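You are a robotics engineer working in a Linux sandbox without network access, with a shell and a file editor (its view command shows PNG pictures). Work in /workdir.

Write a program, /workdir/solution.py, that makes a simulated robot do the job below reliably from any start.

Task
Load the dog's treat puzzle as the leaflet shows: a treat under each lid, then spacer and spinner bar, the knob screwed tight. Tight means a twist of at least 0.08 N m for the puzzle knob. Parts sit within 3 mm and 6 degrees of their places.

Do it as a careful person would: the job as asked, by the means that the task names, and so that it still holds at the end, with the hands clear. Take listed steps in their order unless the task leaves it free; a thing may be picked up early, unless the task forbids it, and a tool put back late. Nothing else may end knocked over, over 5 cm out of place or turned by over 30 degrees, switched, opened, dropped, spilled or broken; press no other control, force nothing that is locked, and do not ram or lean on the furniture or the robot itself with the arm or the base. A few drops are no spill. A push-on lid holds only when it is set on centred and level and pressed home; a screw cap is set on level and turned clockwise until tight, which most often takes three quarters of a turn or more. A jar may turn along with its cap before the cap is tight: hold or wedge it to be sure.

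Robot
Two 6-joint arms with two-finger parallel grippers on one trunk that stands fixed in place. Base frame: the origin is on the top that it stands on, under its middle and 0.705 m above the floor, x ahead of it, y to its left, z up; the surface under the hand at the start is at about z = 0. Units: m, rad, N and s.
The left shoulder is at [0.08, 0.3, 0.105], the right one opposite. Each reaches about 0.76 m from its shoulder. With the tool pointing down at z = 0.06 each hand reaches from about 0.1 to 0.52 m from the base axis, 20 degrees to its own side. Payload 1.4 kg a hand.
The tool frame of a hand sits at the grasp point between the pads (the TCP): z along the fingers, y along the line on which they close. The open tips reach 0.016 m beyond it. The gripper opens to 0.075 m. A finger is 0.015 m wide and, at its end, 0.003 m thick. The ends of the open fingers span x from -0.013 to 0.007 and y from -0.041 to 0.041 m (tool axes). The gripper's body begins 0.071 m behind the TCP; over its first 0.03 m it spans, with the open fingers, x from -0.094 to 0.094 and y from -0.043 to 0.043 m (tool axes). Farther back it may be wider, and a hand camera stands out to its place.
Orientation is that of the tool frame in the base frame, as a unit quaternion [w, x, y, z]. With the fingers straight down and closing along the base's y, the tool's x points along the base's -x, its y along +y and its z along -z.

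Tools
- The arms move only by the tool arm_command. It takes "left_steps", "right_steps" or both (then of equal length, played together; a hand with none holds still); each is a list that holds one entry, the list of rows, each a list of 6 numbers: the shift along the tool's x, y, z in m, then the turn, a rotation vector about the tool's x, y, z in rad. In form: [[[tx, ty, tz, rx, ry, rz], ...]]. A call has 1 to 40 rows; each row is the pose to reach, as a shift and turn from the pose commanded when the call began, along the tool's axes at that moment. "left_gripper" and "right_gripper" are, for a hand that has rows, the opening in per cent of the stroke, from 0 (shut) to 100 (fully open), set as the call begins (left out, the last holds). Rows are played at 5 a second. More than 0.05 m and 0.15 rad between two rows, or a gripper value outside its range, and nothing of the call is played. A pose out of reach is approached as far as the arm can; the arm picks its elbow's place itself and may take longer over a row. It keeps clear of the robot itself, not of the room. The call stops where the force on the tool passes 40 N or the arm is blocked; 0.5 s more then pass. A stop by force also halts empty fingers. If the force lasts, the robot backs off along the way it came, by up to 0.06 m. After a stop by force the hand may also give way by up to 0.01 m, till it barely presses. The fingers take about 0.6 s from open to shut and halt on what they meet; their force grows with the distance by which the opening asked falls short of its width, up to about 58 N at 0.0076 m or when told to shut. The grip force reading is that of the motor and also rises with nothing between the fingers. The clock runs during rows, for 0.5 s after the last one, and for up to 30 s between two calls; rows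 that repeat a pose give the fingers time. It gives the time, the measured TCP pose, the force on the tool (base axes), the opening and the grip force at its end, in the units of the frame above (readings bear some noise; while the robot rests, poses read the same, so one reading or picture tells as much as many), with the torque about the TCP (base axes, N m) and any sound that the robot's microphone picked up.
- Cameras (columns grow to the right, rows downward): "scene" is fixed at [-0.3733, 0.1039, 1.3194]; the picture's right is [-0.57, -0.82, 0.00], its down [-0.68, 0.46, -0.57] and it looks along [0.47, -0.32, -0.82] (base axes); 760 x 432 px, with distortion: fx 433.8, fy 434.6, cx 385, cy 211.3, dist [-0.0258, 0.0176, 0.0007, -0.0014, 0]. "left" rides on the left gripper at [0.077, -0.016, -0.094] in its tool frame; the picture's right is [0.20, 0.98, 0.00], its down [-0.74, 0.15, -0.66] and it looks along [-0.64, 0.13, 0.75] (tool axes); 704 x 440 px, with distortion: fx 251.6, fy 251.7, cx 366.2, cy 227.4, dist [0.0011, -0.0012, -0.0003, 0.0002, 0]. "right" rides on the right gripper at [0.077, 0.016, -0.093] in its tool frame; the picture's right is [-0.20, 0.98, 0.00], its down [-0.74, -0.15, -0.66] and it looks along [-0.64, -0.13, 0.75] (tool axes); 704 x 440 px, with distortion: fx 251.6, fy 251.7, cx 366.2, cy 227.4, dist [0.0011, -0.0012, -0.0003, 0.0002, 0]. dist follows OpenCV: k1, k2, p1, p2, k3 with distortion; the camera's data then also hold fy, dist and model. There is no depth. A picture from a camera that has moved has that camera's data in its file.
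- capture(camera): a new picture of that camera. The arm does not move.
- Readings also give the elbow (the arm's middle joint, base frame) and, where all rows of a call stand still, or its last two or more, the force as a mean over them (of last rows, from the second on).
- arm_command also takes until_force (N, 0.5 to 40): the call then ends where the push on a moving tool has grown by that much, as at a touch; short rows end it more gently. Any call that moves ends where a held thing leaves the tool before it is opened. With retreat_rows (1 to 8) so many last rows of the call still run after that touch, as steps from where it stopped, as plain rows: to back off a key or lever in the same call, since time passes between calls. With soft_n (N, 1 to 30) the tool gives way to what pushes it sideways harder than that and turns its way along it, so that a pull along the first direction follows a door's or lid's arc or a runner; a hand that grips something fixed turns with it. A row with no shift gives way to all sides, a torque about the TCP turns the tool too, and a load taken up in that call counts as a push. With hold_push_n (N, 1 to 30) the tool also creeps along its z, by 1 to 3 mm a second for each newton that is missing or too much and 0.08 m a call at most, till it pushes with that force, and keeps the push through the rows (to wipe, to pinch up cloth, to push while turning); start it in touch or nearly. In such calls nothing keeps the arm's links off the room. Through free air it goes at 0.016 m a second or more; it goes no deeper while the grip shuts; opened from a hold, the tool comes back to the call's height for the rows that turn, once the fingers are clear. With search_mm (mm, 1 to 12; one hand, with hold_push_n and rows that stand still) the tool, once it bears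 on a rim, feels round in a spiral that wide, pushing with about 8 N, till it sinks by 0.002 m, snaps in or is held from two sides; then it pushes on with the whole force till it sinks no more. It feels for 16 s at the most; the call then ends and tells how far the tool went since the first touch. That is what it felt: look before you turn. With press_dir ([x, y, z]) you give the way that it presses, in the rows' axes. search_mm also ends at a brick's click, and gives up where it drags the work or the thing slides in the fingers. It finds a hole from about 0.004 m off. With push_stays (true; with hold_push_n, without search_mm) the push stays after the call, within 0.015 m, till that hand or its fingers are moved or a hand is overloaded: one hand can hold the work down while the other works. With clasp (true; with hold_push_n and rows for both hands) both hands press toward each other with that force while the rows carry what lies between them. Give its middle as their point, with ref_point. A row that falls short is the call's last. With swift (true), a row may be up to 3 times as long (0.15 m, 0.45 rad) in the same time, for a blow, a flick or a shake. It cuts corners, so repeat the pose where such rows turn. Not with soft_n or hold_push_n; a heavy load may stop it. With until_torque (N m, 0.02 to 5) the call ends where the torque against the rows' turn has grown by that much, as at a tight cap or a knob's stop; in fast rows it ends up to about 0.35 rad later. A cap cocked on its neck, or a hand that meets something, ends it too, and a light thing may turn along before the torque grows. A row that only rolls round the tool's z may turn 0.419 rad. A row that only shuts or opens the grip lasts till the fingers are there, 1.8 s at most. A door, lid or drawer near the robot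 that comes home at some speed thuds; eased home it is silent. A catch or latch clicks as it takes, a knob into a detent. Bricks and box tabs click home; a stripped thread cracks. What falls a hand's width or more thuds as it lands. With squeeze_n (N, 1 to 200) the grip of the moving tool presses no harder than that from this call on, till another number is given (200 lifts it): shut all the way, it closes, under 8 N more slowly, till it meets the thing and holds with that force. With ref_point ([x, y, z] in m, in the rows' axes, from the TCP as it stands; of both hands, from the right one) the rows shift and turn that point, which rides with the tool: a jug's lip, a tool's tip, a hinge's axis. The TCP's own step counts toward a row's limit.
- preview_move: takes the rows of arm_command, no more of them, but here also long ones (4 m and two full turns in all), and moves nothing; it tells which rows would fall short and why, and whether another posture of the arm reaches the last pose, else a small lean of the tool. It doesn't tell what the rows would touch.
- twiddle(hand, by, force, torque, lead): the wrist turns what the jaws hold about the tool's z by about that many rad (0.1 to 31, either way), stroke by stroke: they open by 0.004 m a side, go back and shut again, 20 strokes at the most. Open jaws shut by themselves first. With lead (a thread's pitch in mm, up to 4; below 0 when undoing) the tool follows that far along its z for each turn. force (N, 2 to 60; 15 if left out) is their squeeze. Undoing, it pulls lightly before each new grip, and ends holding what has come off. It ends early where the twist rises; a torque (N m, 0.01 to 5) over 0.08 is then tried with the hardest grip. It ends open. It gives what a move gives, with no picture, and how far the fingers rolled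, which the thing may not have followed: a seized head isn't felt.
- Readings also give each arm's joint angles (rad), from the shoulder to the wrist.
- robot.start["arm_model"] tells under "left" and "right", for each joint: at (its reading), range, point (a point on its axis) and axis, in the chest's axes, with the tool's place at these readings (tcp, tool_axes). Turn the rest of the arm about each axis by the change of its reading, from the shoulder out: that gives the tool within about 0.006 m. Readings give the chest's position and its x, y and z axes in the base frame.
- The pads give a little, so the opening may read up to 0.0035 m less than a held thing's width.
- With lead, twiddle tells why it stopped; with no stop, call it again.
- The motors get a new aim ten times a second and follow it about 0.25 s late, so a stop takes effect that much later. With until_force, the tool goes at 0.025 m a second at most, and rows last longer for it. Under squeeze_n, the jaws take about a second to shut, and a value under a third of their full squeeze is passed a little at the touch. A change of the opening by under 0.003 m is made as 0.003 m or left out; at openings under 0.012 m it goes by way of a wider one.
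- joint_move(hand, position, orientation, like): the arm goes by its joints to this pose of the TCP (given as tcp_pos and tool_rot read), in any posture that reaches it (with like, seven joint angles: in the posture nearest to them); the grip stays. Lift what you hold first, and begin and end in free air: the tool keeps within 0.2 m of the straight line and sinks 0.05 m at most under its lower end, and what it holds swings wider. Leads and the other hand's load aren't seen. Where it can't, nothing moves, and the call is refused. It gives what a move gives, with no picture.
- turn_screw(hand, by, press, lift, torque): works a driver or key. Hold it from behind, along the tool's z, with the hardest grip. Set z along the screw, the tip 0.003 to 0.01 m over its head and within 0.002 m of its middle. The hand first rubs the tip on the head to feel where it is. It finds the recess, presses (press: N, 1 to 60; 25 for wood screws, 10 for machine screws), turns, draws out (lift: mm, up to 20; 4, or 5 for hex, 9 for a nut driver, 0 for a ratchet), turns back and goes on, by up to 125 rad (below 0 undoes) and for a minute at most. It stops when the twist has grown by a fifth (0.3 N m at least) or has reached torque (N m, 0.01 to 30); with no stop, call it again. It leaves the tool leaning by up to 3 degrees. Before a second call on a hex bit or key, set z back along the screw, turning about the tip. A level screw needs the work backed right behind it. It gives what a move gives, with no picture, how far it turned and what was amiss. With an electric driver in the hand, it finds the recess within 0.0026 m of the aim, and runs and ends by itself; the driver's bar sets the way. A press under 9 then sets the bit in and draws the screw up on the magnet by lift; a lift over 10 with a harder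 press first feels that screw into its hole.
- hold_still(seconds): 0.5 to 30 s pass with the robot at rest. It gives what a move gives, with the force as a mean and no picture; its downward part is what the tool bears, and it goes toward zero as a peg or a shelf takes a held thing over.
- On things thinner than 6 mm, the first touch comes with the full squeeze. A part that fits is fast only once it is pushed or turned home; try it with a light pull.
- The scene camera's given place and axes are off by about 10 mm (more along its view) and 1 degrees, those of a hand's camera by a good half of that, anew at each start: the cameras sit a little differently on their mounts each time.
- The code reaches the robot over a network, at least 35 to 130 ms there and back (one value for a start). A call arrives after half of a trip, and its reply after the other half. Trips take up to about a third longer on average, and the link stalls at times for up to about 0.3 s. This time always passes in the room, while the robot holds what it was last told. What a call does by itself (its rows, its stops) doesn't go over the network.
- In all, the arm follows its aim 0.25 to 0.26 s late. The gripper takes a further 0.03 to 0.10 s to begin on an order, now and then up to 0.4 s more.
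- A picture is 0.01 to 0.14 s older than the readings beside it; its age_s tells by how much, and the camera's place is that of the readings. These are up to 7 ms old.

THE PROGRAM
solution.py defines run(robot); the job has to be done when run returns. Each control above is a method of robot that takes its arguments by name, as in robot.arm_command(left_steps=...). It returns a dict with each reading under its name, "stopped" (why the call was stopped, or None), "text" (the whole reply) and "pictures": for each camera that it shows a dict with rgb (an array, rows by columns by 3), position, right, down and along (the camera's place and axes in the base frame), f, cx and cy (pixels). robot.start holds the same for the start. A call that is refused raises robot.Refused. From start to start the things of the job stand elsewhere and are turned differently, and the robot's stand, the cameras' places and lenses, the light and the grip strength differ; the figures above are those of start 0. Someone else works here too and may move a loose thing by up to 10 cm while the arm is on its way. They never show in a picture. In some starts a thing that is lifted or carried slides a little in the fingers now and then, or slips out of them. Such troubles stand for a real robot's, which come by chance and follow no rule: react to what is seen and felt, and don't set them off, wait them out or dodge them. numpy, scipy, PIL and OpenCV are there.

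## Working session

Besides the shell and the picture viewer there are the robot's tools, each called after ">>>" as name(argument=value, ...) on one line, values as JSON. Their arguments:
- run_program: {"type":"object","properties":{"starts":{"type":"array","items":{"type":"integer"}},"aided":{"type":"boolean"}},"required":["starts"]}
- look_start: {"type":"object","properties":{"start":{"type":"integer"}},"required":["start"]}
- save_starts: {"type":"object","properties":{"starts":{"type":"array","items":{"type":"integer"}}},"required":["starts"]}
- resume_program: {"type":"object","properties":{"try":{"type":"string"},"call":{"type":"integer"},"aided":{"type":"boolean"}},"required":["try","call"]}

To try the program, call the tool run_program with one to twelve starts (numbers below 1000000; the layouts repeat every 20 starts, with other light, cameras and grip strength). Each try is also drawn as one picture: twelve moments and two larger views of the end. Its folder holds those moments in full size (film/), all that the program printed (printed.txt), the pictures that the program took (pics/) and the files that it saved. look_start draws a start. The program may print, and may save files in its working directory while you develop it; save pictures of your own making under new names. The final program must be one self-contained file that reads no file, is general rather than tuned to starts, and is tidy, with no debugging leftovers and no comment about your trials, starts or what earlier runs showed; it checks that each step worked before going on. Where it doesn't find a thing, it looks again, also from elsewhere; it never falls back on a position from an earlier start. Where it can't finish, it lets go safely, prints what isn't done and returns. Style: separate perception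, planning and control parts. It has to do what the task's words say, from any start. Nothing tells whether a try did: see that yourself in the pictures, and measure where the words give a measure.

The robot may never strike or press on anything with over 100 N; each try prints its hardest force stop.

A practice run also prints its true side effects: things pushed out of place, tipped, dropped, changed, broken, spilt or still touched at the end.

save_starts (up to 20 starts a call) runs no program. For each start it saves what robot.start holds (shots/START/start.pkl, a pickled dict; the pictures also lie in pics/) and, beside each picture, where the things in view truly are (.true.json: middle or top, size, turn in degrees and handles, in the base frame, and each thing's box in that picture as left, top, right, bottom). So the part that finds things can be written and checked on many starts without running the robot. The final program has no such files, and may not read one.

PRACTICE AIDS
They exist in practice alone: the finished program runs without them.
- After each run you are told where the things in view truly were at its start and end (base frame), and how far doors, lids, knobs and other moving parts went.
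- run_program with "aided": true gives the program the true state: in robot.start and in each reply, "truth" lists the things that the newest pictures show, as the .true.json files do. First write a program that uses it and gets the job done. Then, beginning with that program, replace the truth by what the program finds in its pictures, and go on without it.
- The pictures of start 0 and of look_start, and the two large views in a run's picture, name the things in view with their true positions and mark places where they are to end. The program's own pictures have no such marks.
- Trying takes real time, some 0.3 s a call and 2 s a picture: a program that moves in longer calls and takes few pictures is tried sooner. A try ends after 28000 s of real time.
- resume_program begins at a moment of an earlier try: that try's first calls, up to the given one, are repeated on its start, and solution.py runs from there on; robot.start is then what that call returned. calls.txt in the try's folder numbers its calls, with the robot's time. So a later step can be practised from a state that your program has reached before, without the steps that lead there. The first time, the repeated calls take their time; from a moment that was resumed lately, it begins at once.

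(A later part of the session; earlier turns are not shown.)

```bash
            if located and abs(height - task.entry) < 6 * MM:
                arm.load.felt(arm.tool[2, :3], task.entry - 0.6 * MM - height)
        raise Setback(f"the {task.name} does not go in")

    def slide_home(self, arm, task, goal):
        """Put a lid in its well, or a part on the post, and press it lightly on its seat."""
        height = self.engage(arm, task, goal)
        for depth in (3 * MM, 15 * MM):
            arm.descend(height + depth, 0.2)
            height = -depth
            self.look(arm)
            if self.height_over(arm, goal) < 2.5 * MM:
                break
        if self.height_over(arm, goal) > 5 * MM:
            raise Setback(f"the {task.name} sticks")
        if task.kind not in LIDS.values():
            self.scene.put(task)
        self.release(arm, 12 * MM)

    def start_thread(self, arm, task, goal):
        """Set the knob on the post and turn it till it withstands a light pull."""
        for _ in range(4):
            self.engage(arm, task, goal)
            down = shifted(arm.tool, -3 * MM * UP)
            room = self.scene.calibration.arms[arm.side].limits[5, 1] - 0.3 - arm.angles[5]
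            cocked = arm.twist(self.planner.rolled(down, np.linspace(0.0, min(room, 2.6), 12)[1:]), 0.15)
            before = arm.tool
            arm.glide([shifted(before, 9 * MM * UP)], 0.2, touching=True)
            if arm.tool[2, 3] - before[2, 3] < 4.5 * MM and arm.holds:
                arm.glide([before], 0.2, touching=True)
                self.scene.put(task)
                self.release(arm, GRIP_ROOM)
                return
            goal = self.present(arm, task)
        raise Setback("the knob does not take the thread")

    def install(self, arm, task):
        """Fit the held part in its place, and check that it sits there."""
        self.last_seen[task.kind] = (self.scene.puzzle @ task.place)[:3, 3]
        goal = self.present(arm, task)
        self.scene.calibration.loosen_puzzle(0.3 * MM, 0.1)
        {TREAT: self.drop_in, KNOB: self.start_thread}.get(task.kind, self.slide_home)(arm, task, goal)
        if not self.scene.has(task):
            self.strayed.add(task.kind)
            if not self.take_stock(task):
                raise Setback(f"the {task.name} is not in its place")
            self.strayed.discard(task.kind)

    def take_stock(self, task):
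        """See whether a treat or a lid lies in its place, and note it if so."""
        if any(self.scene.shows_in_place(view, task) for view in self.views_of(task)):
            self.scene.put(task)
        return self.scene.has(task)

    # The spinner bar and the knob, once they are on the post

    def straighten(self, task):
        """Turn the bar till it lies as in the leaflet."""
        scene = self.scene
        for _ in range(4):
            yaws = (scene.bar_yaw(view, task) for view in self.views_of(task))
            yaw = next((yaw for yaw in yaws if yaw is not None), None)
            if yaw is None:
                raise Setback("the spinner bar is not to be seen")
            if abs(yaw) < np.radians(3.0):
                return
            bars = scene.puzzle @ pose(turn_z(np.linspace(yaw, 0.0, 9))) @ task.place
            choice = self.planner.spin(bars[0], bars[-1])
            if choice is None:
                raise GiveUp("no hand can turn the spinner bar")
            tools = bars @ choice[1]
            arm = self.travel(choice[0], backed(tools[0], 0.03), BAR.width + GRIP_ROOM)
            self.look(arm)
            arm.glide(tools[:1], 0.4)
            arm.grip(8.0)
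            arm.glide(tools[1:], 0.3, touching=True)
            scene.fitted[BAR] = task.place
            self.release(arm, GRIP_ROOM)
        raise Setback("the spinner bar does not stay straight")

    def firm_twist(self, arm):
        """Twist the knob on in a firm grip, which slips well before anything else gives; tell whether it is tight."""
        arm.grip(25.0)
        torques = []
        for tool in self.planner.rolled(arm.tool, np.linspace(0.08, 0.32, 5)):
            arm.glide([tool], 0.4, touching=True)
            torques.append(arm.reply[arm.side + "_wrist_torque"][2])
        return np.mean(torques[1:]) > self.TIGHT

    def tighten(self, task):
        """Screw the knob down, stroke by stroke, till it is tight on its seat."""
        scene, opening = self.scene, KNOB.width + GRIP_ROOM
        strokes = {side: self.planner.stroke(side, scene.puzzle @ task.place) for side in SIDES}
        side = min(SIDES, key=lambda side: strokes[side][1] - (self.arms[side] is self.busy))
        stroke, height = inverse(scene.puzzle) @ strokes[side][0], task.release
        arm = self.travel(side, self.aimed(stroke[0], 0.035), opening)
        for count in range(self.STROKES):
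            seen = scene.knob_height(self.look(arm), task)
            height = np.clip(height if seen is None else (height + seen) / 2, 0.0, task.entry)
            arm.reach(self.aimed(stroke[0], height), 2 * MM, 2)
            arm.grip(14.0)
            if abs(arm.opening - KNOB.width) > 4 * MM:
                scene.take_back(task)
                self.strayed.add(KNOB)
                raise Setback("the knob is not on the post")
            stopped = arm.twist(self.aimed(stroke[1:], height - 0.7 * MM), self.TIGHT)
            tight = (stopped or count > 13) and self.firm_twist(arm)
            if tight:
                self.release(arm, GRIP_ROOM)
                break
            arm.let_go(opening)
            height = max(height - 0.7 * MM, 0.0)
            behind = stroke[:np.argmin(pose_gap(self.aimed(stroke, height), arm.tool)) + 1]
            arm.glide(self.aimed(behind[::-1], height), 1.0)
        else:
            raise GiveUp("the knob does not get tight")
        if all((scene.knob_height(view, task) or 0.0) > 3.5 * MM for view in self.views_of(task)):
            raise GiveUp("the knob jams above its seat")

    # The whole

    def recover(self):
        """After a setback, get the busy hand into free air and put down what it still holds."""
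        arm, rise = self.busy, 0.015
        if arm is not None:
            if arm.load and not arm.holds:
                self.last_seen[arm.load.kind] = arm.tool[:3, 3]
                self.strayed.add(arm.load.kind)
            if not arm.holds:
                arm.let_go(min(max(arm.opening, 0.03) + 8 * MM, FULL_OPENING))
            elif gap_xy((arm.tool @ arm.load.pose)[:3, 3], self.scene.puzzle[:3, 3]) < 0.02:
                bottom = (arm.tool @ arm.load.pose)[2, 3] - arm.load.kind.foot
                rise = max(rise, PUZZLE_HEIGHT + POST_TOP + 0.01 - bottom)
            above = shifted(arm.tool, rise * UP)
            arm.glide([above, backed(above, 0.02)] if arm.load else [backed(above, 0.025)], 0.4, touching=True)
            arm.sync()
            if self.scene.stage is not None:
                self.look(arm)
            if arm.load:
                back = self.source @ arm.load.pose
                self.set_down(arm, *self.planner.put_aside(arm.side, arm.load, arm.tool)
                              or (back, apply(back, arm.load.kind.shape.corners)[:, 2].min()))
        self.upset = False

    def persist(self, action, task):
        """Try an action till it tells that it is done, recovering from setbacks."""
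        for _ in range(self.ATTEMPTS):
            try:
                if self.upset:
                    self.recover()
                if action(task) is not False:
                    return
            except Setback:
                self.upset = True
        raise GiveUp(f"the {task.name} would not go in its place")

    def advance(self, task):
        """Take a step of the leaflet on as far as one grasp gets it; tell whether it is done."""
        scene, kind = self.scene, task.kind
        if kind in self.strayed and task.cavity and not scene.has(task):
            self.take_stock(task)
        if not scene.has(task):
            arm, plan = self.pick(self.find(kind), task)
            if plan.level is not None:
                self.set_down(arm, plan.goal, plan.level)
                return False
            self.install(arm, task)
        if kind is BAR:
            self.straighten(task)
        if kind is KNOB:
            self.tighten(task)
        return True

    def recheck(self, task):
        """Make sure that a lid or the bar has stayed in its place, and put it back if not."""
        if task.kind is BAR:
            self.straighten(task)
        elif task.kind in LIDS.values() and self.scene.has(task):
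            self.scene.take_back(task)
            self.strayed.add(task.kind)
        return task.kind not in LIDS.values() or self.advance(task)

    def load_puzzle(self):
        self.draw_in()
        self.survey()
        while self.to_do:
            self.persist(self.advance, self.to_do[0])
            self.to_do.pop(0)
        for task in self.steps:
            self.to_do = [task]
            self.persist(self.recheck, task)
        self.to_do = []

    def clear_hands(self):
        """Put down whatever is still held, and park."""
        for _ in range(3):
            try:
                if self.upset or (self.busy and self.busy.load):
                    self.recover()
                if self.busy:
                    self.park()
                return
            except Setback:
                self.upset = True
        print("Not done: a hand could not be brought clear.")


def run(robot):
    job = Job(robot)
    try:
        job.load_puzzle()
    except (GiveUp, Setback, robot.Refused) as reason:
        job.upset = True
        print(f"Stopped: {reason}. Not done: {', '.join(task.name for task in job.to_do)}.")
    job.clear_hands()
E
```

```text
(no output)
```

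```bash
cd /workdir && wc -l src/*.py && cat src/00_head.py src/10_geometry.py src/20_shapes.py
```

```text
    16 src/00_head.py
   149 src/10_geometry.py
   264 src/20_shapes.py
   217 src/30_fit.py
   123 src/35_calibration.py
    97 src/37_search.py
   340 src/40_scene.py
   344 src/50_planning.py
   195 src/60_control.py
   484 src/70_job.py
    93 src/90_dev.py
  2322 total
"""Load the dog's treat puzzle: treats, lids, spacer, spinner bar and knob, in the leaflet's order.

The file has five parts: geometry, the shapes of the things, perception, planning and control.
The hand cameras fit the known shapes to the edges in their pictures. The puzzle doubles as the
target on which the arms' joint readings are calibrated.
"""

from dataclasses import dataclass, field
from functools import cached_property, lru_cache

import cv2
import numpy as np
from scipy.linalg import block_diag
from scipy.spatial import ConvexHull
from scipy.spatial.transform import Rotation

# ----------------------------------------------------------------------------
# Geometry: poses are 4 x 4 matrices in the robot's base frame
# ----------------------------------------------------------------------------

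UP = np.array([0.0, 0.0, 1.0])
DOWN = np.diag([-1.0, 1.0, -1.0])       # tool axes with the fingers straight down
YAWS = np.radians(np.arange(0, 360, 15))


def unit(v):
    v = np.asarray(v, float)
    return v / np.maximum(np.linalg.norm(v, axis=-1, keepdims=True), 1e-12)


def wrap(angle, period=2 * np.pi):
    return (angle + period / 2) % period - period / 2


def turn(rotvec):
    rotvec = np.array(rotvec, float)
    return Rotation.from_rotvec(rotvec.reshape(-1, 3)).as_matrix().reshape(rotvec.shape + (3,))


def rotvec_of(rot):
    return Rotation.from_matrix(rot).as_rotvec()


def turn_z(angle):
    return turn(np.multiply.outer(angle, UP))


def turn_onto(a, b):
    """The smallest rotation that takes direction a to direction b."""
    a, b = unit(a), unit(b)
    axis = np.cross(a, b)
    return turn(unit(axis) * np.arctan2(np.linalg.norm(axis), a @ b))


def pose(rot=np.eye(3), pos=np.zeros(3)):
    rot, pos = np.asarray(rot, float), np.asarray(pos, float)
    out = np.zeros(np.broadcast_shapes(rot.shape[:-2], pos.shape[:-1]) + (4, 4))
    out[..., :3, :3], out[..., :3, 3], out[..., 3, 3] = rot, pos, 1.0
    return out


def inverse(frame):
    rot = np.swapaxes(frame[..., :3, :3], -1, -2)
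    return pose(rot, -np.einsum("...ij,...j->...i", rot, frame[..., :3, 3]))


def apply(frame, points):
    """Points (n, 3) taken from the frame, or from a stack of frames, to its parent."""
    return np.asarray(points) @ np.swapaxes(frame[..., :3, :3], -1, -2) + frame[..., None, :3, 3]


def shifted(frame, offset):
    out = np.array(frame)
    out[..., :3, 3] += offset
    return out


def nudged(frame, step):
    """The frame shifted by step[:3] and turned about its own origin by step[3:]."""
    return pose(turn(step[3:]) @ frame[:3, :3], frame[:3, 3] + step[:3])


def step_between(a, b):
    """The step for which nudged(a, step) is b."""
    return np.r_[b[:3, 3] - a[:3, 3], rotvec_of(b[:3, :3] @ a[:3, :3].T)]


def between(a, b, count):
    """Evenly spaced poses after a, up to and including b."""
    step = step_between(a, b)
    share = np.arange(1, count + 1)[:, None] / count
    return pose(turn(share * step[3:]) @ a[:3, :3], a[:3, 3] + share * step[:3])


def tilt_of(frame):
    return np.arccos(np.clip(frame[..., 2, 2], -1.0, 1.0))


def yaw_of(frame):
    rot = turn_onto(frame[:3, 2], UP) @ frame[:3, :3]
    return np.arctan2(rot[1, 0], rot[0, 0])


def gap_xy(a, b):
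    return np.linalg.norm(np.asarray(a)[..., :2] - np.asarray(b)[..., :2], axis=-1)


def pose_gap(frames, frame):
    """How far poses are from a given one, in metres, with 0.1 m for a radian."""
    cosine = (np.einsum("...ij,ij->...", frames[..., :3, :3], frame[:3, :3]) - 1.0) / 2
    return np.linalg.norm(frames[..., :3, 3] - frame[:3, 3], axis=-1) + 0.1 * np.arccos(np.clip(cosine, -1.0, 1.0))


class Kinematics:
    """Forward and inverse kinematics of one arm, from the robot's own description."""

    JOINTS = [0, 1, 3, 4, 5, 6]
    SQUARE = np.array([0.0, 0.0, np.pi / 2, np.pi / 2, np.pi / 2, 0.0])   # upper arm up, tool down

    def __init__(self, start, side):
        model, chest = start["arm_model"][side], np.array(start["chest position"])
        self.limits = np.array(model["range"])[self.JOINTS]
        self.zero = np.array(model["at"])[self.JOINTS]
        self.points = np.array(model["point"])[self.JOINTS] + chest
        self.axes = unit(np.array(model["axis"])[self.JOINTS])
        self.home = pose(turn(rotvec_of(np.array(model["tool_axes"]).T)), np.array(model["tcp"]) + chest)
        links = self.links(self.SQUARE)
        self.points = np.array([apply(link, [p])[0] for link, p in zip(links, self.points)])
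        self.axes = np.round([link[:3, :3] @ a for link, a in zip(links, self.axes)])
        self.home = pose(DOWN, (links[5] @ self.home)[:3, 3])
        self.zero = self.SQUARE
        self.base = np.r_[self.points[0, :2], 0.0]
        self.wrist = np.r_[self.points[5, :2], self.points[4, 2]]

    def links(self, q):
        """How far each link has moved from its place in the square posture: (..., 6, 4, 4)."""
        q = np.asarray(q, float)
        rot = turn((q - self.zero)[..., None] * self.axes)
        out = pose(rot, self.points - np.einsum("...ij,...j->...i", rot, self.points))
        for joint in range(1, 6):
            out[..., joint, :, :] = out[..., joint - 1, :, :] @ out[..., joint, :, :]
        return out

    def forward(self, q):
        return self.links(q)[..., 5, :, :] @ self.home

    def solve(self, tools):
        """Joint angles (elbow up) for a stack of tool poses; NaN where they are out of reach."""
        move = np.reshape(tools, (-1, 4, 4)) @ inverse(self.home)
        wrist = apply(move, [self.wrist])[:, 0] - self.base
        swing = np.arctan2(wrist[:, 1], wrist[:, 0])
        rot = turn_z(-swing) @ move[:, :3, :3]
        pitch = np.arctan2(rot[:, 0, 2], rot[:, 2, 2])
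        side = -np.arcsin(np.clip(rot[:, 1, 2], -1.0, 1.0))
        roll = np.arctan2(rot[:, 1, 0], rot[:, 1, 1])
        upper, fore = self.points[2] - self.points[1], self.points[3] - self.points[2]
        a, b, drop = np.linalg.norm(upper), np.linalg.norm(fore), self.points[3, 2] - self.wrist[2]
        out = np.hypot(wrist[:, 0], wrist[:, 1]) + drop * np.sin(pitch) - (self.points[1, 0] - self.base[0])
        high = wrist[:, 2] + drop * np.cos(pitch) - self.points[1, 2]
        cosine = (out ** 2 + high ** 2 - a * a - b * b) / (2 * a * b)
        bend = np.arccos(np.where(np.abs(cosine) < 1.0, cosine, np.nan))
        shoulder = np.arctan2(out, high) - np.arctan2(b * np.sin(bend), a + b * np.cos(bend))
        elbow = bend - np.arctan2(fore[0], fore[2])
        q = np.c_[swing, shoulder, elbow, pitch - shoulder - elbow, side, roll] * self.axes.sum(axis=1)
        return (q + self.zero).reshape(np.shape(tools)[:-2] + (6,))


# ----------------------------------------------------------------------------
# The shapes of the things
# ----------------------------------------------------------------------------

MM = 1e-3


@dataclass(frozen=True)
class Colour:
    """A paint as ranges of lightness, saturation and hue (degrees); see View for the units."""

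    lightness: tuple
    saturation: tuple
    hue: tuple = (-180, 180)

    def likeness(self, tones):
        def within(value, limits, soft):
            return np.clip(np.minimum(value - limits[0], limits[1] - value) / soft + 1.0, 0.0, 1.0)

        middle = np.mean(self.hue)
        hue = middle + wrap(np.degrees(np.arctan2(tones[..., 2], tones[..., 1])) - middle, 360.0)
        return (within(tones[..., 0], self.lightness, 12.0) * within(hue, self.hue, 7.0)
                * within(np.hypot(tones[..., 1], tones[..., 2]), self.saturation, 10.0))


class Lighter:
    """Stands in for a paint round a bore: whatever is much lighter than the darkest tone on the same line."""

    @staticmethod
    def likeness(tones):
        lightness, darkest = tones[..., 0], tones[..., 0].min(axis=-1, keepdims=True)
        return np.clip((lightness - darkest) / (4.0 + 0.2 * darkest) - 0.3, 0.0, 1.0)


BEECH = Colour((50, 100), (15, 55), (73, 98))
SHADED_BEECH = Colour((25, 100), (15, 70), (65, 100))
DOWEL = Colour((25, 100), (14, 62), (63, 95))
RED = Colour((15, 85), (30, 150), (15, 40))
BLUE = Colour((10, 85), (22, 150), (-105, -60))
GREEN = Colour((15, 90), (20, 150), (125, 165))
YELLOW = Colour((45, 100), (46, 150), (85, 108))
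ORANGE = Colour((35, 90), (38, 150), (50, 72))
BROWN = Colour((8, 58), (30, 75), (36, 51))
BLACK = Colour((0, 55), (0, 18))
GREY = Colour((0, 60), (0, 18))
STEEL = Colour((10, 100), (0, 70))
WHITE = Colour((45, 100), (0, 10))
TABLE = Colour((25, 85), (25, 80), (42, 78))


def ring(radius, sides=32, phase=0.0):
    angle = phase + 2 * np.pi * np.arange(sides) / sides
    return radius * np.c_[np.cos(angle), np.sin(angle)]


def oblong(half_x, half_y):
    return np.array([[1, 1], [-1, 1], [-1, -1], [1, -1]]) * [half_x, half_y]


def at_height(outline, height):
    return np.c_[outline, np.full(len(outline), height)]


def prism(outline, low, high):
    return np.r_[at_height(outline, low), at_height(outline, high)]


def barrel(radius, low, high, bevel):
    return np.r_[prism(ring(radius), low + bevel, high - bevel), prism(ring(radius - bevel), low, high)]


class Solid:
    """A convex body, given by its corners in millimetres. One with no colour only hides others."""

    def __init__(self, corners, colour=None):
        hull = ConvexHull(np.asarray(corners) * MM)
        face, corner = np.nonzero(hull.neighbors > np.arange(len(hull.neighbors))[:, None])
        other = hull.neighbors[face, corner]
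        bent = np.sum(hull.equations[face, :3] * hull.equations[other, :3], axis=1) < 1.0 - 1e-9
        ends = hull.simplices[face[:, None], (corner[:, None] + [1, 2]) % 3]
        self.colour, self.corners = colour, hull.points[hull.vertices]
        self.planes = np.unique(np.round(hull.equations, 9), axis=0)
        self.edges = hull.points[ends[bent]]
        self.sides = hull.equations[np.c_[face, other][bent]]

    def outline(self, eye):
        """The silhouette's edges, each with a direction that points off the body."""
        facing = self.sides @ np.r_[eye, 1.0] > 0
        edges = self.edges[facing[:, 0] != facing[:, 1]]
        return edges, edges[:, 0] - self.corners.mean(axis=0)

    def distance(self, points):
        """A lower bound of the distance to the body; negative inside it."""
        return np.max(points @ self.planes[:, :3].T + self.planes[:, 3], axis=-1)

    def hides(self, eye, points, margin):
        start = self.planes @ np.r_[eye, 1.0] - margin
        slope = (points - eye) @ self.planes[:, :3].T
        cross = -start / np.where(np.abs(slope) < 1e-12, 1e-12, slope)
        enter = np.max(np.where(slope < 0, cross, 0.0), axis=1)
        return enter < np.minimum(np.min(np.where(slope < 0, np.inf, cross), axis=1), 0.998)


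class Rim:
    """The border of a level face, in millimetres: that of a hole in it, or its crease with the sides in view."""

    def __init__(self, outline, height, colour, hole=True, up=1.0):
        corners = at_height(outline, height) * MM
        self.colour, self.hole, self.up = colour, hole, up
        self.edges = np.stack([corners, np.roll(corners, -1, axis=0)], axis=1)
        self.away = (self.edges.mean(axis=1) - corners.mean(axis=0)) * (-1.0 if hole else 1.0)

    def outline(self, eye):
        rays = unit(eye - self.edges[:, 0])
        sight = (rays[:, 2] * self.up > 0.25) & (self.hole | (np.sum(rays * self.away, axis=1) > 0))
        return self.edges[sight], self.away[sight]


@dataclass(eq=False)
class Shape:
    solids: list
    rims: list = field(default_factory=list)

    def __post_init__(self):
        self.corners = np.concatenate([solid.corners for solid in self.solids])

    @cached_property
    def skin(self):
        """Points along the edges, some millimetres apart."""
        edges = np.concatenate([solid.edges for solid in self.solids])
        points = np.concatenate([np.linspace(a, b, 2 + int(np.linalg.norm(b - a) / (9 * MM))) for a, b in edges])
        points = points[np.argsort(-np.linalg.norm(points - self.corners.mean(axis=0), axis=1))]
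        return points[np.unique(np.floor(points / (7 * MM)), axis=0, return_index=True)[1]]


# The puzzle's frame lies in the middle of its top, with x toward the leaflet and y to the left.
PUZZLE_HEIGHT = 37 * MM
BOARD_HEIGHT = 9 * MM
POST_TOP = 60 * MM
WELL_DEPTH = 30 * MM
PLUG_LENGTH = 8 * MM
THREAD_LENGTH = 7.5 * MM    # how far the knob has to be screwed down
WELLS = {   # middle, radius to the corners, number of sides, direction of the first corner
    "hexagonal": ((50.0, -62.0), 23.1, 6, np.pi / 6),
    "triangular": ((45.0, 62.0), 33.0, 3, 0.0),
    "square": ((-50.0, -62.0), 26.9, 4, np.pi / 4),
    "round": ((-50.0, 62.0), 21.1, 32, 0.0),
}
BLOCK = Solid(prism(oblong(100, 120), -33, 0), SHADED_BEECH)
POST = Solid(barrel(3.9, -1, 60.5, 1.0), STEEL)
LEAFLET = Shape([Solid([[x, y, z] for x, z in [(122, -36), (257, 231), (318, -36)] for y in (-211, 211)])])
PUZZLE = Shape([BLOCK, POST], [Rim(oblong(100, 120), 0, BEECH, hole=False)]
               + [Rim(middle + ring(*outline), 0, BEECH) for middle, *outline in WELLS.values()])

# A finger in the tool's frame, with y counted outward from its pad.
FINGER_BLADE = np.array([[5.5, -0.3, 15], [-7, -0.7, 12], [6.3, 1.9, 13.5], [-7, 1.3, 12],
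                         [7, 6.5, -14], [7, 0, -14], [-66.7, 3, -52.5], [7, 3, -56]])
FINGER_BACK = np.array([[7, 6.5, -14], [0, 3, -14], [7.2, 21.7, -51.2], [3, 26, -61],
                        [4, 5, -66], [-50, 5, -66], [-50, 20, -66]])
PALM = Solid(prism(oblong(47, 66) - [37, 0], -100, -59))
BODY = Solid(prism(oblong(51, 49) - [41, 0], -100, -59))
CAMERAS = {side: Solid(prism(oblong(46, 19) + [56, y], -125, -71)) for side, y in [("left", -19), ("right", 19)]}
WRIST = Solid(prism(ring(42, 8) - [44, 0], -200, -100))
FULL_OPENING = 75 * MM

# The robot's own stand, in the base frame: the trunk's pole and the arms' feet.
STAND = [Solid(prism(ring(42, 12), 0, 900))] + [
    Solid(prism(outline + [60, y], 0, height))
    for y in (-300, 300) for outline, height in [(ring(50, 16), 150), (oblong(38, 102), 26)]]


@lru_cache(maxsize=None)
def gripper(opening):
    """The gripper's shape at this opening."""
    return Shape([Solid((corners + [0, opening / MM / 2, 0]) * [1, side, 1], GREY)
                  for corners in (FINGER_BLADE, FINGER_BACK) for side in (-1, 1)] + [PALM])


@dataclass(eq=False)
class Kind:
    """A kind of part. Its frame lies in its middle, with z up along its axis; lengths are in metres."""

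    name: str
    shape: Shape
    paint: tuple                # its usual saturation and hue
    patch: np.ndarray           # the outline that it roughly covers in a picture laid out from above
    turns: int                  # in how many positions round its axis it looks the same; 0 for all
    width: float                # across the place where it is gripped
    hold: float                 # the height of that place in its frame
    depth: float                # how far beyond the TCP the pads take that place
    squeeze: float = 25.0
    flats: int = 0              # from how many sides flat faces can be gripped; 0 for a round grip
    topple: float = 18.0        # degrees of tilt with which it may be set down
    misjudged: tuple = (3 * MM, 1.5)    # how far a picture may be wrong about its distance and tilt (degrees)

    @property
    def foot(self):
        return -self.shape.corners[:, 2].min()


def lid(name, colour, paint, flange):
    _, radius, sides, phase = WELLS[name]
    slant = 1.0 / np.cos(np.pi / sides)
    shape = Shape([Solid(np.r_[prism(ring(flange, sides, phase), -9.7, -5.7),
                               at_height(ring(flange - 1.1 * slant, sides, phase), -4.6)], colour),
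                   Solid(prism(ring(radius - 0.7 * slant, sides, phase), -17.5, -9), colour),
                   Solid(np.r_[prism(ring(9), -4.6, 14.6), at_height(ring(6), 17.6)], DOWEL)])
    return Kind(name + " lid", shape, paint, ring(26 * MM), sides % 32, 18 * MM, 6.5 * MM, 7.5 * MM,
                misjudged=(1.2 * MM, 1.0))


def bores(radius, height):
    return [Rim(ring(radius), height, Lighter), Rim(ring(radius), -height, Lighter, up=-1.0)]


LIDS = {"triangular": lid("triangular", YELLOW, (65, 94), 41.1),
        "hexagonal": lid("hexagonal", GREEN, (62, 145), 27.8),
        "round": lid("round", RED, (85, 31), 25.0),
        "square": lid("square", BLUE, (70, -79), 32.5)}
TREAT = Kind("treat",
             Shape([Solid(np.r_[prism(oblong(9.3, 6.4), -6.1, 6.1), prism(oblong(6.4, 9.3), -6.1, 6.1),
                                prism(oblong(6.2, 6.2), -9.2, 9.2)], BROWN)]),
             (56, 45), ring(12 * MM), 4, 19 * MM, 3 * MM, 11.5 * MM, squeeze=3.5, flats=4, topple=30.0)
SPACER = Kind("spacer", Shape([Solid(barrel(12, -18.1, 18.1, 0.5), DOWEL)], bores(4.5, 17.3)),
              (39, 78), oblong(21 * MM, 12 * MM), 0, 24 * MM, 5 * MM, 7 * MM, topple=30.0)
BAR = Kind("spinner bar",
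           Shape([Solid(np.r_[prism(oblong(85, 13), -4.8, 4.8), prism(oblong(83.8, 11.8), -6, 6)], ORANGE)]
                 + [Solid(barrel(11, 3, 10, 1.5) + [x, 0, 0], ORANGE) for x in (-70, 70)], bores(4.5, 5.2)),
           (68, 60), oblong(85 * MM, 15 * MM), 2, 26 * MM, 0.0, 11.5 * MM, flats=2, topple=0.0)
KNOB = Kind("knob",
            Shape([Solid(prism(ring(14.7, 12), -2, 8), BLACK), Solid(prism(ring(8.5), -8, -1), BLACK)],
                  bores(4.2, 7.8)),
            (0, 0), ring(16 * MM), 0, 29 * MM, 3 * MM, 11 * MM, topple=50.0, misjudged=(3 * MM, 5.0))
KINDS = [TREAT, *LIDS.values(), SPACER, BAR, KNOB]


@dataclass(eq=False)
class Task:
    """A step of the leaflet: a kind of part and its place in the puzzle's frame."""

    name: str
    kind: Kind
    place: np.ndarray
    entry: float                # how far above that place the part begins to go in
    release: float = 0.0        # how far above that place it is let go
    cavity: Solid = None        # the well that takes it


def leaflet_steps():
    def at(middle, height, yaw=0.0):
        return pose(turn_z(yaw), np.r_[np.multiply(middle, MM), height])

    spacer, bar, knob = 2 * SPACER.foot, 2 * BAR.foot, 2 * KNOB.foot
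    steps = [Task(f"treat in the {name} well", TREAT, at(middle, TREAT.foot - WELL_DEPTH), WELL_DEPTH, WELL_DEPTH,
                  Solid(prism(middle + ring(*outline), -100, 100)))
             for name, (middle, *outline) in WELLS.items()]
    steps += [Task(f"{name} lid", LIDS[name], at(middle, LIDS[name].foot - PLUG_LENGTH), PLUG_LENGTH)
              for name, (middle, *_) in WELLS.items()]
    return steps + [Task("spacer", SPACER, at((0, 0), spacer / 2), POST_TOP),
                    Task("spinner bar", BAR, at((0, 0), spacer + bar / 2, np.pi / 2), POST_TOP - spacer),
                    Task("knob", KNOB, at((0, 0), spacer + bar + knob / 2), POST_TOP - spacer - bar,
                         THREAD_LENGTH)]
```

```bash
cd /workdir && cat src/30_fit.py src/35_calibration.py
```

```text
# ----------------------------------------------------------------------------
# Perception: fitting a shape to the edges in a picture
# ----------------------------------------------------------------------------

TONE_WEIGHTS = np.array([0.7, 1.0, 1.0])
EDGE_BIAS = 0.25        # pixels by which all edges of a thing may seem to lie too far out or in


def spread_of(shift, spin):
    """The covariance of a pose from the standard deviations of its shift (m) and turn (degrees)."""
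    return np.diag(np.r_[np.broadcast_to(shift, 3), np.radians(np.broadcast_to(spin, 3))] ** 2)


def turned_spread(rot, spread):
    both = np.kron(np.eye(2), rot)
    return both @ spread @ both.T


def camera_of(picture):
    axes = np.c_[picture["right"], picture["down"], picture["along"]]
    return pose(turn(rotvec_of(axes)), picture["position"])


def colour_cast(views):
    """A camera's colour cast, as gains of red, green and blue, from the white things that it has seen."""
    rgb = np.concatenate([cv2.blur(view.rgb, (5, 5))[:320:4, ::4].reshape(-1, 3) for view in views]) + 0.5
    rgb = rgb[(rgb[:, 1] > 110) & (rgb.max(axis=1) < 245)]
    ticks = np.arange(-0.2, 0.201, 0.01)
    counts = np.histogram2d(*np.log(rgb[:, ::2] / rgb[:, 1:2] / [1.02, 0.965]).T, [np.r_[ticks, 0.21] - 0.005] * 2)[0]
    peaks = cv2.GaussianBlur(counts, (0, 0), 1.0) - cv2.GaussianBlur(counts, (0, 0), 3.0) + 1.0
    usual = np.exp(-0.5 * (ticks / 0.08) ** 2)
    red, blue = np.unravel_index(np.argmax(peaks * np.outer(usual, usual)), peaks.shape)
    return np.exp([ticks[red], 0.0, ticks[blue]])


class View:
    """A picture with its camera's pose."""

    def __init__(self, picture, camera, cast=np.ones(3)):
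        self.rgb, self.cast = picture["rgb"], cast
        self.size = np.array(self.rgb.shape[1::-1])
        self.focal = np.array([picture["f"], picture["fy"]])
        self.centre = np.array([picture["cx"], picture["cy"]])
        self.lens = np.array(picture["dist"], float)
        self.camera = camera
        self.screens = []       # (shape, pose) of what may hide things

    @cached_property
    def tones(self):
        """The picture in CIELAB, freed of the camera's cast, and a and b freed of the shading as well."""
        smooth = cv2.GaussianBlur(self.rgb.astype(np.float32) / 255, (0, 0), 0.7)
        clipped = np.clip((smooth.min(axis=2, keepdims=True) - 0.88) / 0.12, 0.0, 1.0)
        smooth /= self.cast + clipped * (1.0 - self.cast)
        tones = cv2.cvtColor(np.minimum(smooth, 1.0), cv2.COLOR_RGB2Lab)
        tones[..., 1:] *= 100.0 / (np.maximum(tones[..., :1], 15.0) + 16.0)
        return tones

    @property
    def eye(self):
        return self.camera[:3, 3]

    def project(self, points):
        local = (points - self.eye) @ self.camera[:3, :3]
        flat = np.clip(local[..., :2] / np.maximum(local[..., 2:], 1e-3), -3.0, 3.0)
        square = np.minimum(np.sum(flat ** 2, axis=-1, keepdims=True), 4.0)
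        k1, k2, p1, p2, _ = self.lens
        flat = flat * (1 + k1 * square + k2 * square ** 2 + 2 * (flat @ [p2, p1])[..., None]) + square * [p2, p1]
        return flat * self.focal + self.centre

    def colours(self, pixels):
        grid = pixels.reshape(len(pixels), -1, 2).astype(np.float32)
        tones = cv2.remap(self.tones, grid, None, cv2.INTER_LINEAR, borderMode=cv2.BORDER_REPLICATE)
        return tones.reshape(pixels.shape[:-1] + (3,))

    def frames(self, pixels, border=4):
        return np.all((pixels > border) & (pixels < self.size - border), axis=-1)

    def open_pixels(self, own=None):
        """A mask of the pixels that no screen covers, other than this shape."""
        covered = np.zeros(self.size[::-1], np.uint8)
        for shape, frame in self.screens:
            for solid in shape.solids * (shape is not own):
                ends = apply(frame, solid.edges.reshape(-1, 3)).reshape(-1, 2, 3)
                points = np.concatenate(np.linspace(ends[:, 0], ends[:, 1], 9))
                points = points[(points - self.eye) @ self.camera[:3, 2] > 0.02]
                if len(points) > 2:
                    cv2.fillConvexPoly(covered, cv2.convexHull(self.project(points).astype(np.int32)), 1)
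        return cv2.dilate(covered, np.ones((5, 5), np.uint8)) == 0

    def shows(self, points, own=None):
        """Which points are in the picture and not hidden, other than by their own shape."""
        seen = self.frames(self.project(points))
        for shape, frame in self.screens:
            if shape is own:
                continue
            eye, local = apply(inverse(frame), [self.eye])[0], apply(inverse(frame), points)
            for solid in shape.solids:
                seen &= ~solid.hides(eye, local, 1.0 * MM)
        return seen


class Contour:
    """Points along the visible outline of a shape, and how they move in the picture with its pose."""

    def __init__(self, view, shape, frame):
        eye = apply(inverse(frame), [view.eye])[0]
        extent = np.ptp(shape.corners, axis=0).max() / np.linalg.norm(eye)
        spacing = np.clip(extent / 40, 1.5 / view.focal[0], 5.0 / view.focal[0])
        self.pieces = [piece for piece in shape.solids + shape.rims if piece.colour]
        points, along, away, owner = self.sample(eye, spacing, 1.2 / view.focal[0])
        free = np.ones(len(points), bool)
        for solid in shape.solids:
            own = np.array([piece is solid or piece.colour is Lighter for piece in self.pieces])[owner]
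            seam = np.array([isinstance(piece, Solid) and piece.colour == solid.colour for piece in self.pieces])[owner]
            free &= own | ~solid.hides(eye, points + seam[:, None] * (points - eye), -0.05 * MM)
        points, owner = apply(frame, points[free]), owner[free]
        along, away = along[free] @ frame[:3, :3].T, away[free] @ frame[:3, :3].T
        seen = view.shows(points, shape)
        self.share = seen.sum() / max(len(seen), 1)
        self.points, self.owner, along, away = points[seen], owner[seen], along[seen], away[seen]

        across = unit(np.cross(self.points - view.eye, along))
        across *= np.where(np.sum(across * away, axis=1) < 0, -1.0, 1.0)[:, None]
        self.pixels = view.project(self.points)
        self.tangents = unit(view.project(self.points + 1e-4 * along) - self.pixels)
        normals = self.tangents[:, ::-1] * [1, -1]
        gain = np.sum((view.project(self.points + 1e-4 * across) - self.pixels) * normals, axis=1)[:, None] / 1e-4
        self.normals = normals * np.sign(gain)
        self.motion = np.abs(gain) * np.c_[across, np.cross(self.points - frame[:3, 3], across)]

    def sample(self, eye, widest, closest):
        parts = []
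        for index, piece in enumerate(self.pieces):
            edges, away = piece.outline(eye)
            length = np.linalg.norm(unit(edges[:, 0] - eye) - unit(edges[:, 1] - eye), axis=1)
            spacing = np.clip(length.sum() / 30, closest, widest) if piece.colour is Lighter else widest
            spots = np.arange(spacing / 2, length.sum(), spacing)
            which = np.searchsorted(np.cumsum(length), spots)
            share = (np.cumsum(length)[which] - spots) / length[which]
            run = edges[which, 0] - edges[which, 1]
            parts.append((edges[which, 1] + share[:, None] * run, unit(run), away[which], np.full(len(which), index)))
        return [np.concatenate(column) for column in zip(*parts)]

    def edges(self, view, reach):
        """The best few edges across each point, within reach: their offsets (pixels) and merits."""
        steps = np.arange(-np.ceil(reach) - 3.0, np.ceil(reach) + 3.1, 0.5)
        line = self.pixels[:, None] + steps[:, None] * self.normals[:, None]
        before, tones, after = (view.colours(line + k * self.tangents[:, None]) for k in (-1.0, 0.0, 1.0))
        tones = (before + tones + after) / 3
        rise = np.linalg.norm((tones[:, 7:-3] - tones[:, 3:-7]) * TONE_WEIGHTS, axis=2)
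        slant = np.linalg.norm((after - before)[:, 6:-6] * TONE_WEIGHTS, axis=2)
        like = np.zeros(tones.shape[:2])
        for index, piece in enumerate(self.pieces):
            like[self.owner == index] = piece.colour.likeness(tones[self.owner == index])
        last, peak, following = rise[:, :-2], rise[:, 1:-1], rise[:, 2:]
        merit = (peak ** 2 / (peak ** 2 + 3.0 ** 2 + 3.0 * slant ** 2) * (peak >= last) * (peak > following)
                 * like[:, 2:-10] * (1.0 - 0.35 * like[:, 11:-1]))
        offset = steps[6:-6] + 0.25 * (following - last) / np.maximum(2 * peak - last - following, 1e-6)
        best = np.argsort(-merit, axis=1)[:, :4]
        return np.take_along_axis(offset, best, 1).clip(-99, 99), np.take_along_axis(merit, best, 1)


@dataclass
class Match:
    pose: np.ndarray
    information: np.ndarray     # what the picture alone tells about the pose
    support: float = 0.0        # mean merit of the edges that lie on the visible outline
    share: float = 0.0          # how much of the outline is in view
    count: int = 0


def blend(frame, spread, match):
    """A pose and its covariance after taking in a match, and how much the match surprised (chi squared)."""
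    weight = np.linalg.solve(np.eye(6) + match.information @ spread, match.information)
    step = step_between(frame, match.pose)
    return nudged(frame, spread @ weight @ step), spread - spread @ weight @ spread, step @ weight @ step


def fit(view, shape, start, spread, rounds=4):
    """The pose near start at which the shape's outline lies best on the picture's edges."""
    rng = np.random.default_rng(0)
    prior = np.zeros((7, 7))
    prior[:6, :6], prior[6, 6] = np.linalg.inv(spread), EDGE_BIAS ** -2
    frame, search = start, spread
    for _ in range(rounds):
        contour = Contour(view, shape, frame)
        if len(contour.points) < 10:
            return Match(start, np.zeros((6, 6)))
        doubt = np.sqrt(np.quantile(np.sum(contour.motion @ search * contour.motion, axis=1), 0.8))
        offset, merit = contour.edges(view, np.clip(2.5 * doubt, 2.5, 45.0))
        motion = np.c_[contour.motion, np.ones(len(offset))]
        back = np.r_[step_between(frame, start), 0.0]

        def pulls(steps, width):
            return merit * np.exp(-0.5 * ((offset - (steps @ motion.T)[..., None]) / width) ** 2)

        def worth(steps, width):
            return pulls(steps, width).max(axis=2).sum(axis=1) - np.sum((steps - back) @ prior * (steps - back), axis=1)

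        steps, widest = np.zeros((1, 7)), np.clip(doubt / 3, 1.0, 5.0)
        if doubt > 2.0:
            drawn = np.c_[rng.normal(size=(300, 6)) @ np.linalg.cholesky(search).T, np.zeros(300)]
            steps = np.r_[steps, drawn[np.argsort(-worth(drawn, widest))[:12]]]
        for width in np.geomspace(widest, max(widest / 4, 0.6), 6):
            pull = pulls(steps, width)
            scale = 1.0 / (pull.sum(axis=2) + 0.25) / width ** 2
            data = np.swapaxes(motion * (pull.sum(axis=2) * scale)[..., None], 1, 2) @ motion
            wish = ((pull * offset).sum(axis=2) * scale) @ motion + prior @ back
            steps = np.linalg.solve(data + prior, wish[..., None])[..., 0]
        best = np.argmax(worth(steps, width))
        frame, data = nudged(frame, steps[best, :6]), data[best]
        search = np.linalg.inv(np.linalg.inv(search) * 9 + data[:6, :6] * 0.002)
    information = data[:6, :6] - np.outer(data[:6, 6], data[6, :6]) / (data[6, 6] + prior[6, 6])
    support = pulls(steps[best][None], 1.0).max(axis=2).mean()
    return Match(frame, information, support, contour.share, len(offset))


# ----------------------------------------------------------------------------
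# Perception: calibrating the arms on the puzzle and the cameras on the fingers
# ----------------------------------------------------------------------------

SIDES = ("left", "right")
VIEW_DOUBT = spread_of(0.5 * MM, 0.15)      # what no calibration tells about a camera's pose


def tool_reading(reply, side):
    w, x, y, z = reply[side + "_tool_rot"]
    return pose(Rotation.from_quat([x, y, z, w]).as_matrix(), reply[side + "_tcp_pos"])


class Calibration:
    """A Kalman filter over each arm's joint offsets, foot and camera seat, and the puzzle's pose."""

    ARM = {"left": np.arange(0, 18), "right": np.arange(18, 36)}
    SEAT = {side: slots[12:] for side, slots in ARM.items()}
    PUZZLE = np.arange(36, 42)

    def __init__(self, start):
        self.arms = {side: Kinematics(start, side) for side in SIDES}
        self.homes = {side: np.r_[0.0, self.arms[side].solve(tool_reading(start, side))[1:]] for side in SIDES}
        self.seats = {side: inverse(tool_reading(start, side)) @ camera_of(start["pictures"][side]) for side in SIDES}
        arm = np.r_[np.radians([0.8, 0.8, 0.8, 2.5, 2.5, 3.0]) ** 2,
                    np.diag(spread_of(2.5 * MM, [0.4, 0.4, 0.01])), np.diag(spread_of(5 * MM, 0.5))]
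        self.state, self.spread = np.zeros(42), np.diag(np.r_[arm, arm, np.zeros(6)])
        self.origin = None

    @property
    def puzzle(self):
        return nudged(self.origin, self.state[self.PUZZLE])

    def faults(self, side, state=None):
        """The arm's joint offsets, and the displacement that brings its tool back home in spite of them."""
        offsets, foot, _ = (self.state if state is None else state)[self.ARM[side]].reshape(3, 6)
        read, true = self.arms[side].forward([self.homes[side], self.homes[side] + offsets])[:, :3, 3]
        return offsets, nudged(pose(pos=read), foot) @ pose(pos=-true)

    def tool(self, side, joints, state=None):
        offsets, foot = self.faults(side, state)
        return foot @ self.arms[side].forward(joints + offsets)

    def joints(self, side, tools):
        """The joint readings at which the tool truly has these poses."""
        offsets, foot = self.faults(side)
        return self.arms[side].solve(inverse(foot) @ tools) - offsets

    def seat(self, side, state=None):
        state = self.state if state is None else state
        return nudged(self.seats[side], state[self.SEAT[side]])

    def camera(self, side, joints, state=None):
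        return self.tool(side, joints, state) @ self.seat(side, state)

    def joints_behind(self, side, picture):
        """The joint readings that go with a picture."""
        return self.arms[side].solve(camera_of(picture) @ inverse(self.seats[side]))

    def place_puzzle(self, frame):
        """Forget where the puzzle stood; it is now somewhere near this pose."""
        self.origin = pose(turn_z(yaw_of(frame)), np.r_[frame[:2, 3], PUZZLE_HEIGHT])
        self.state[self.PUZZLE] = self.spread[self.PUZZLE] = self.spread[:, self.PUZZLE] = 0.0
        self.spread[np.ix_(self.PUZZLE, self.PUZZLE)] = spread_of([0.04, 0.04, 0.001], [0.1, 0.1, 10.0])

    def loosen_puzzle(self, shift, spin):
        """Allow for the puzzle having been pushed a little."""
        self.spread[np.ix_(self.PUZZLE, self.PUZZLE)] += spread_of([shift, shift, 0.0], [0.0, 0.0, spin])

    def linearise(self, seen, slots, state):
        """How the pose seen(state) moves with these entries of the state."""
        slope, middle = np.zeros((6, len(state))), seen(state)
        for slot in slots:
            slope[:, slot] = step_between(middle, seen(state + 1e-5 * (np.arange(len(state)) == slot))) / 1e-5
        return slope

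    def doubt(self, side, joints, frame):
        """How far a thing at this pose may seem displaced through the faults of the arm's calibration."""
        camera, seat = self.camera(side, joints), self.SEAT[side]
        slope = self.linearise(lambda state: camera @ inverse(self.camera(side, joints, state)) @ frame,
                               self.ARM[side], self.state)
        return slope @ self.spread @ slope.T + slope[:, seat] @ VIEW_DOUBT @ slope[:, seat].T

    def learn(self, side, seen, slots, measure):
        """Update the state from measure(expected pose, its covariance), which gives a Match or None.

        Returns the likeliest pose of the target in that picture, or None."""
        state, seat = self.state, self.SEAT[side]
        slope = self.linearise(seen, slots, state)
        noise = slope[:, seat] @ VIEW_DOUBT @ slope[:, seat].T
        expected = slope @ self.spread @ slope.T + noise
        match = measure(seen(state), expected)
        if match is None:
            return None
        surprise = blend(seen(state), expected, match)[2]
        if surprise > 25.0:     # something has been pushed; the calibration is not to blame
            noise = noise + expected * surprise / 6
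        likeliest = blend(seen(state), slope @ self.spread @ slope.T + noise, match)[0]
        self.surprise = surprise
        for _ in range(3):
            slope = self.linearise(seen, slots, state)
            expected = slope @ self.spread @ slope.T + noise
            gain = self.spread @ slope.T @ np.linalg.solve(np.eye(6) + match.information @ expected, match.information)
            state = self.state + gain @ (step_between(seen(state), match.pose) + slope @ (state - self.state))
        spread = self.spread - gain @ slope @ self.spread
        self.state, self.spread = state, (spread + spread.T) / 2
        return likeliest

    def learn_seat(self, side, joints, measure):
        camera = self.camera(side, joints)
        self.learn(side, lambda state: camera @ inverse(self.seat(side, state)), self.SEAT[side], measure)

    def learn_arm(self, side, joints, measure):
        """Learn from a sight of the puzzle. Returns where the camera then truly stood, or None."""
        camera = self.camera(side, joints)

        def seen(state):
            return camera @ inverse(self.camera(side, joints, state)) @ nudged(self.origin, state[self.PUZZLE])

        puzzle = self.learn(side, seen, np.r_[self.ARM[side], self.PUZZLE], measure)
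        return None if puzzle is None else self.puzzle @ inverse(puzzle) @ camera
```

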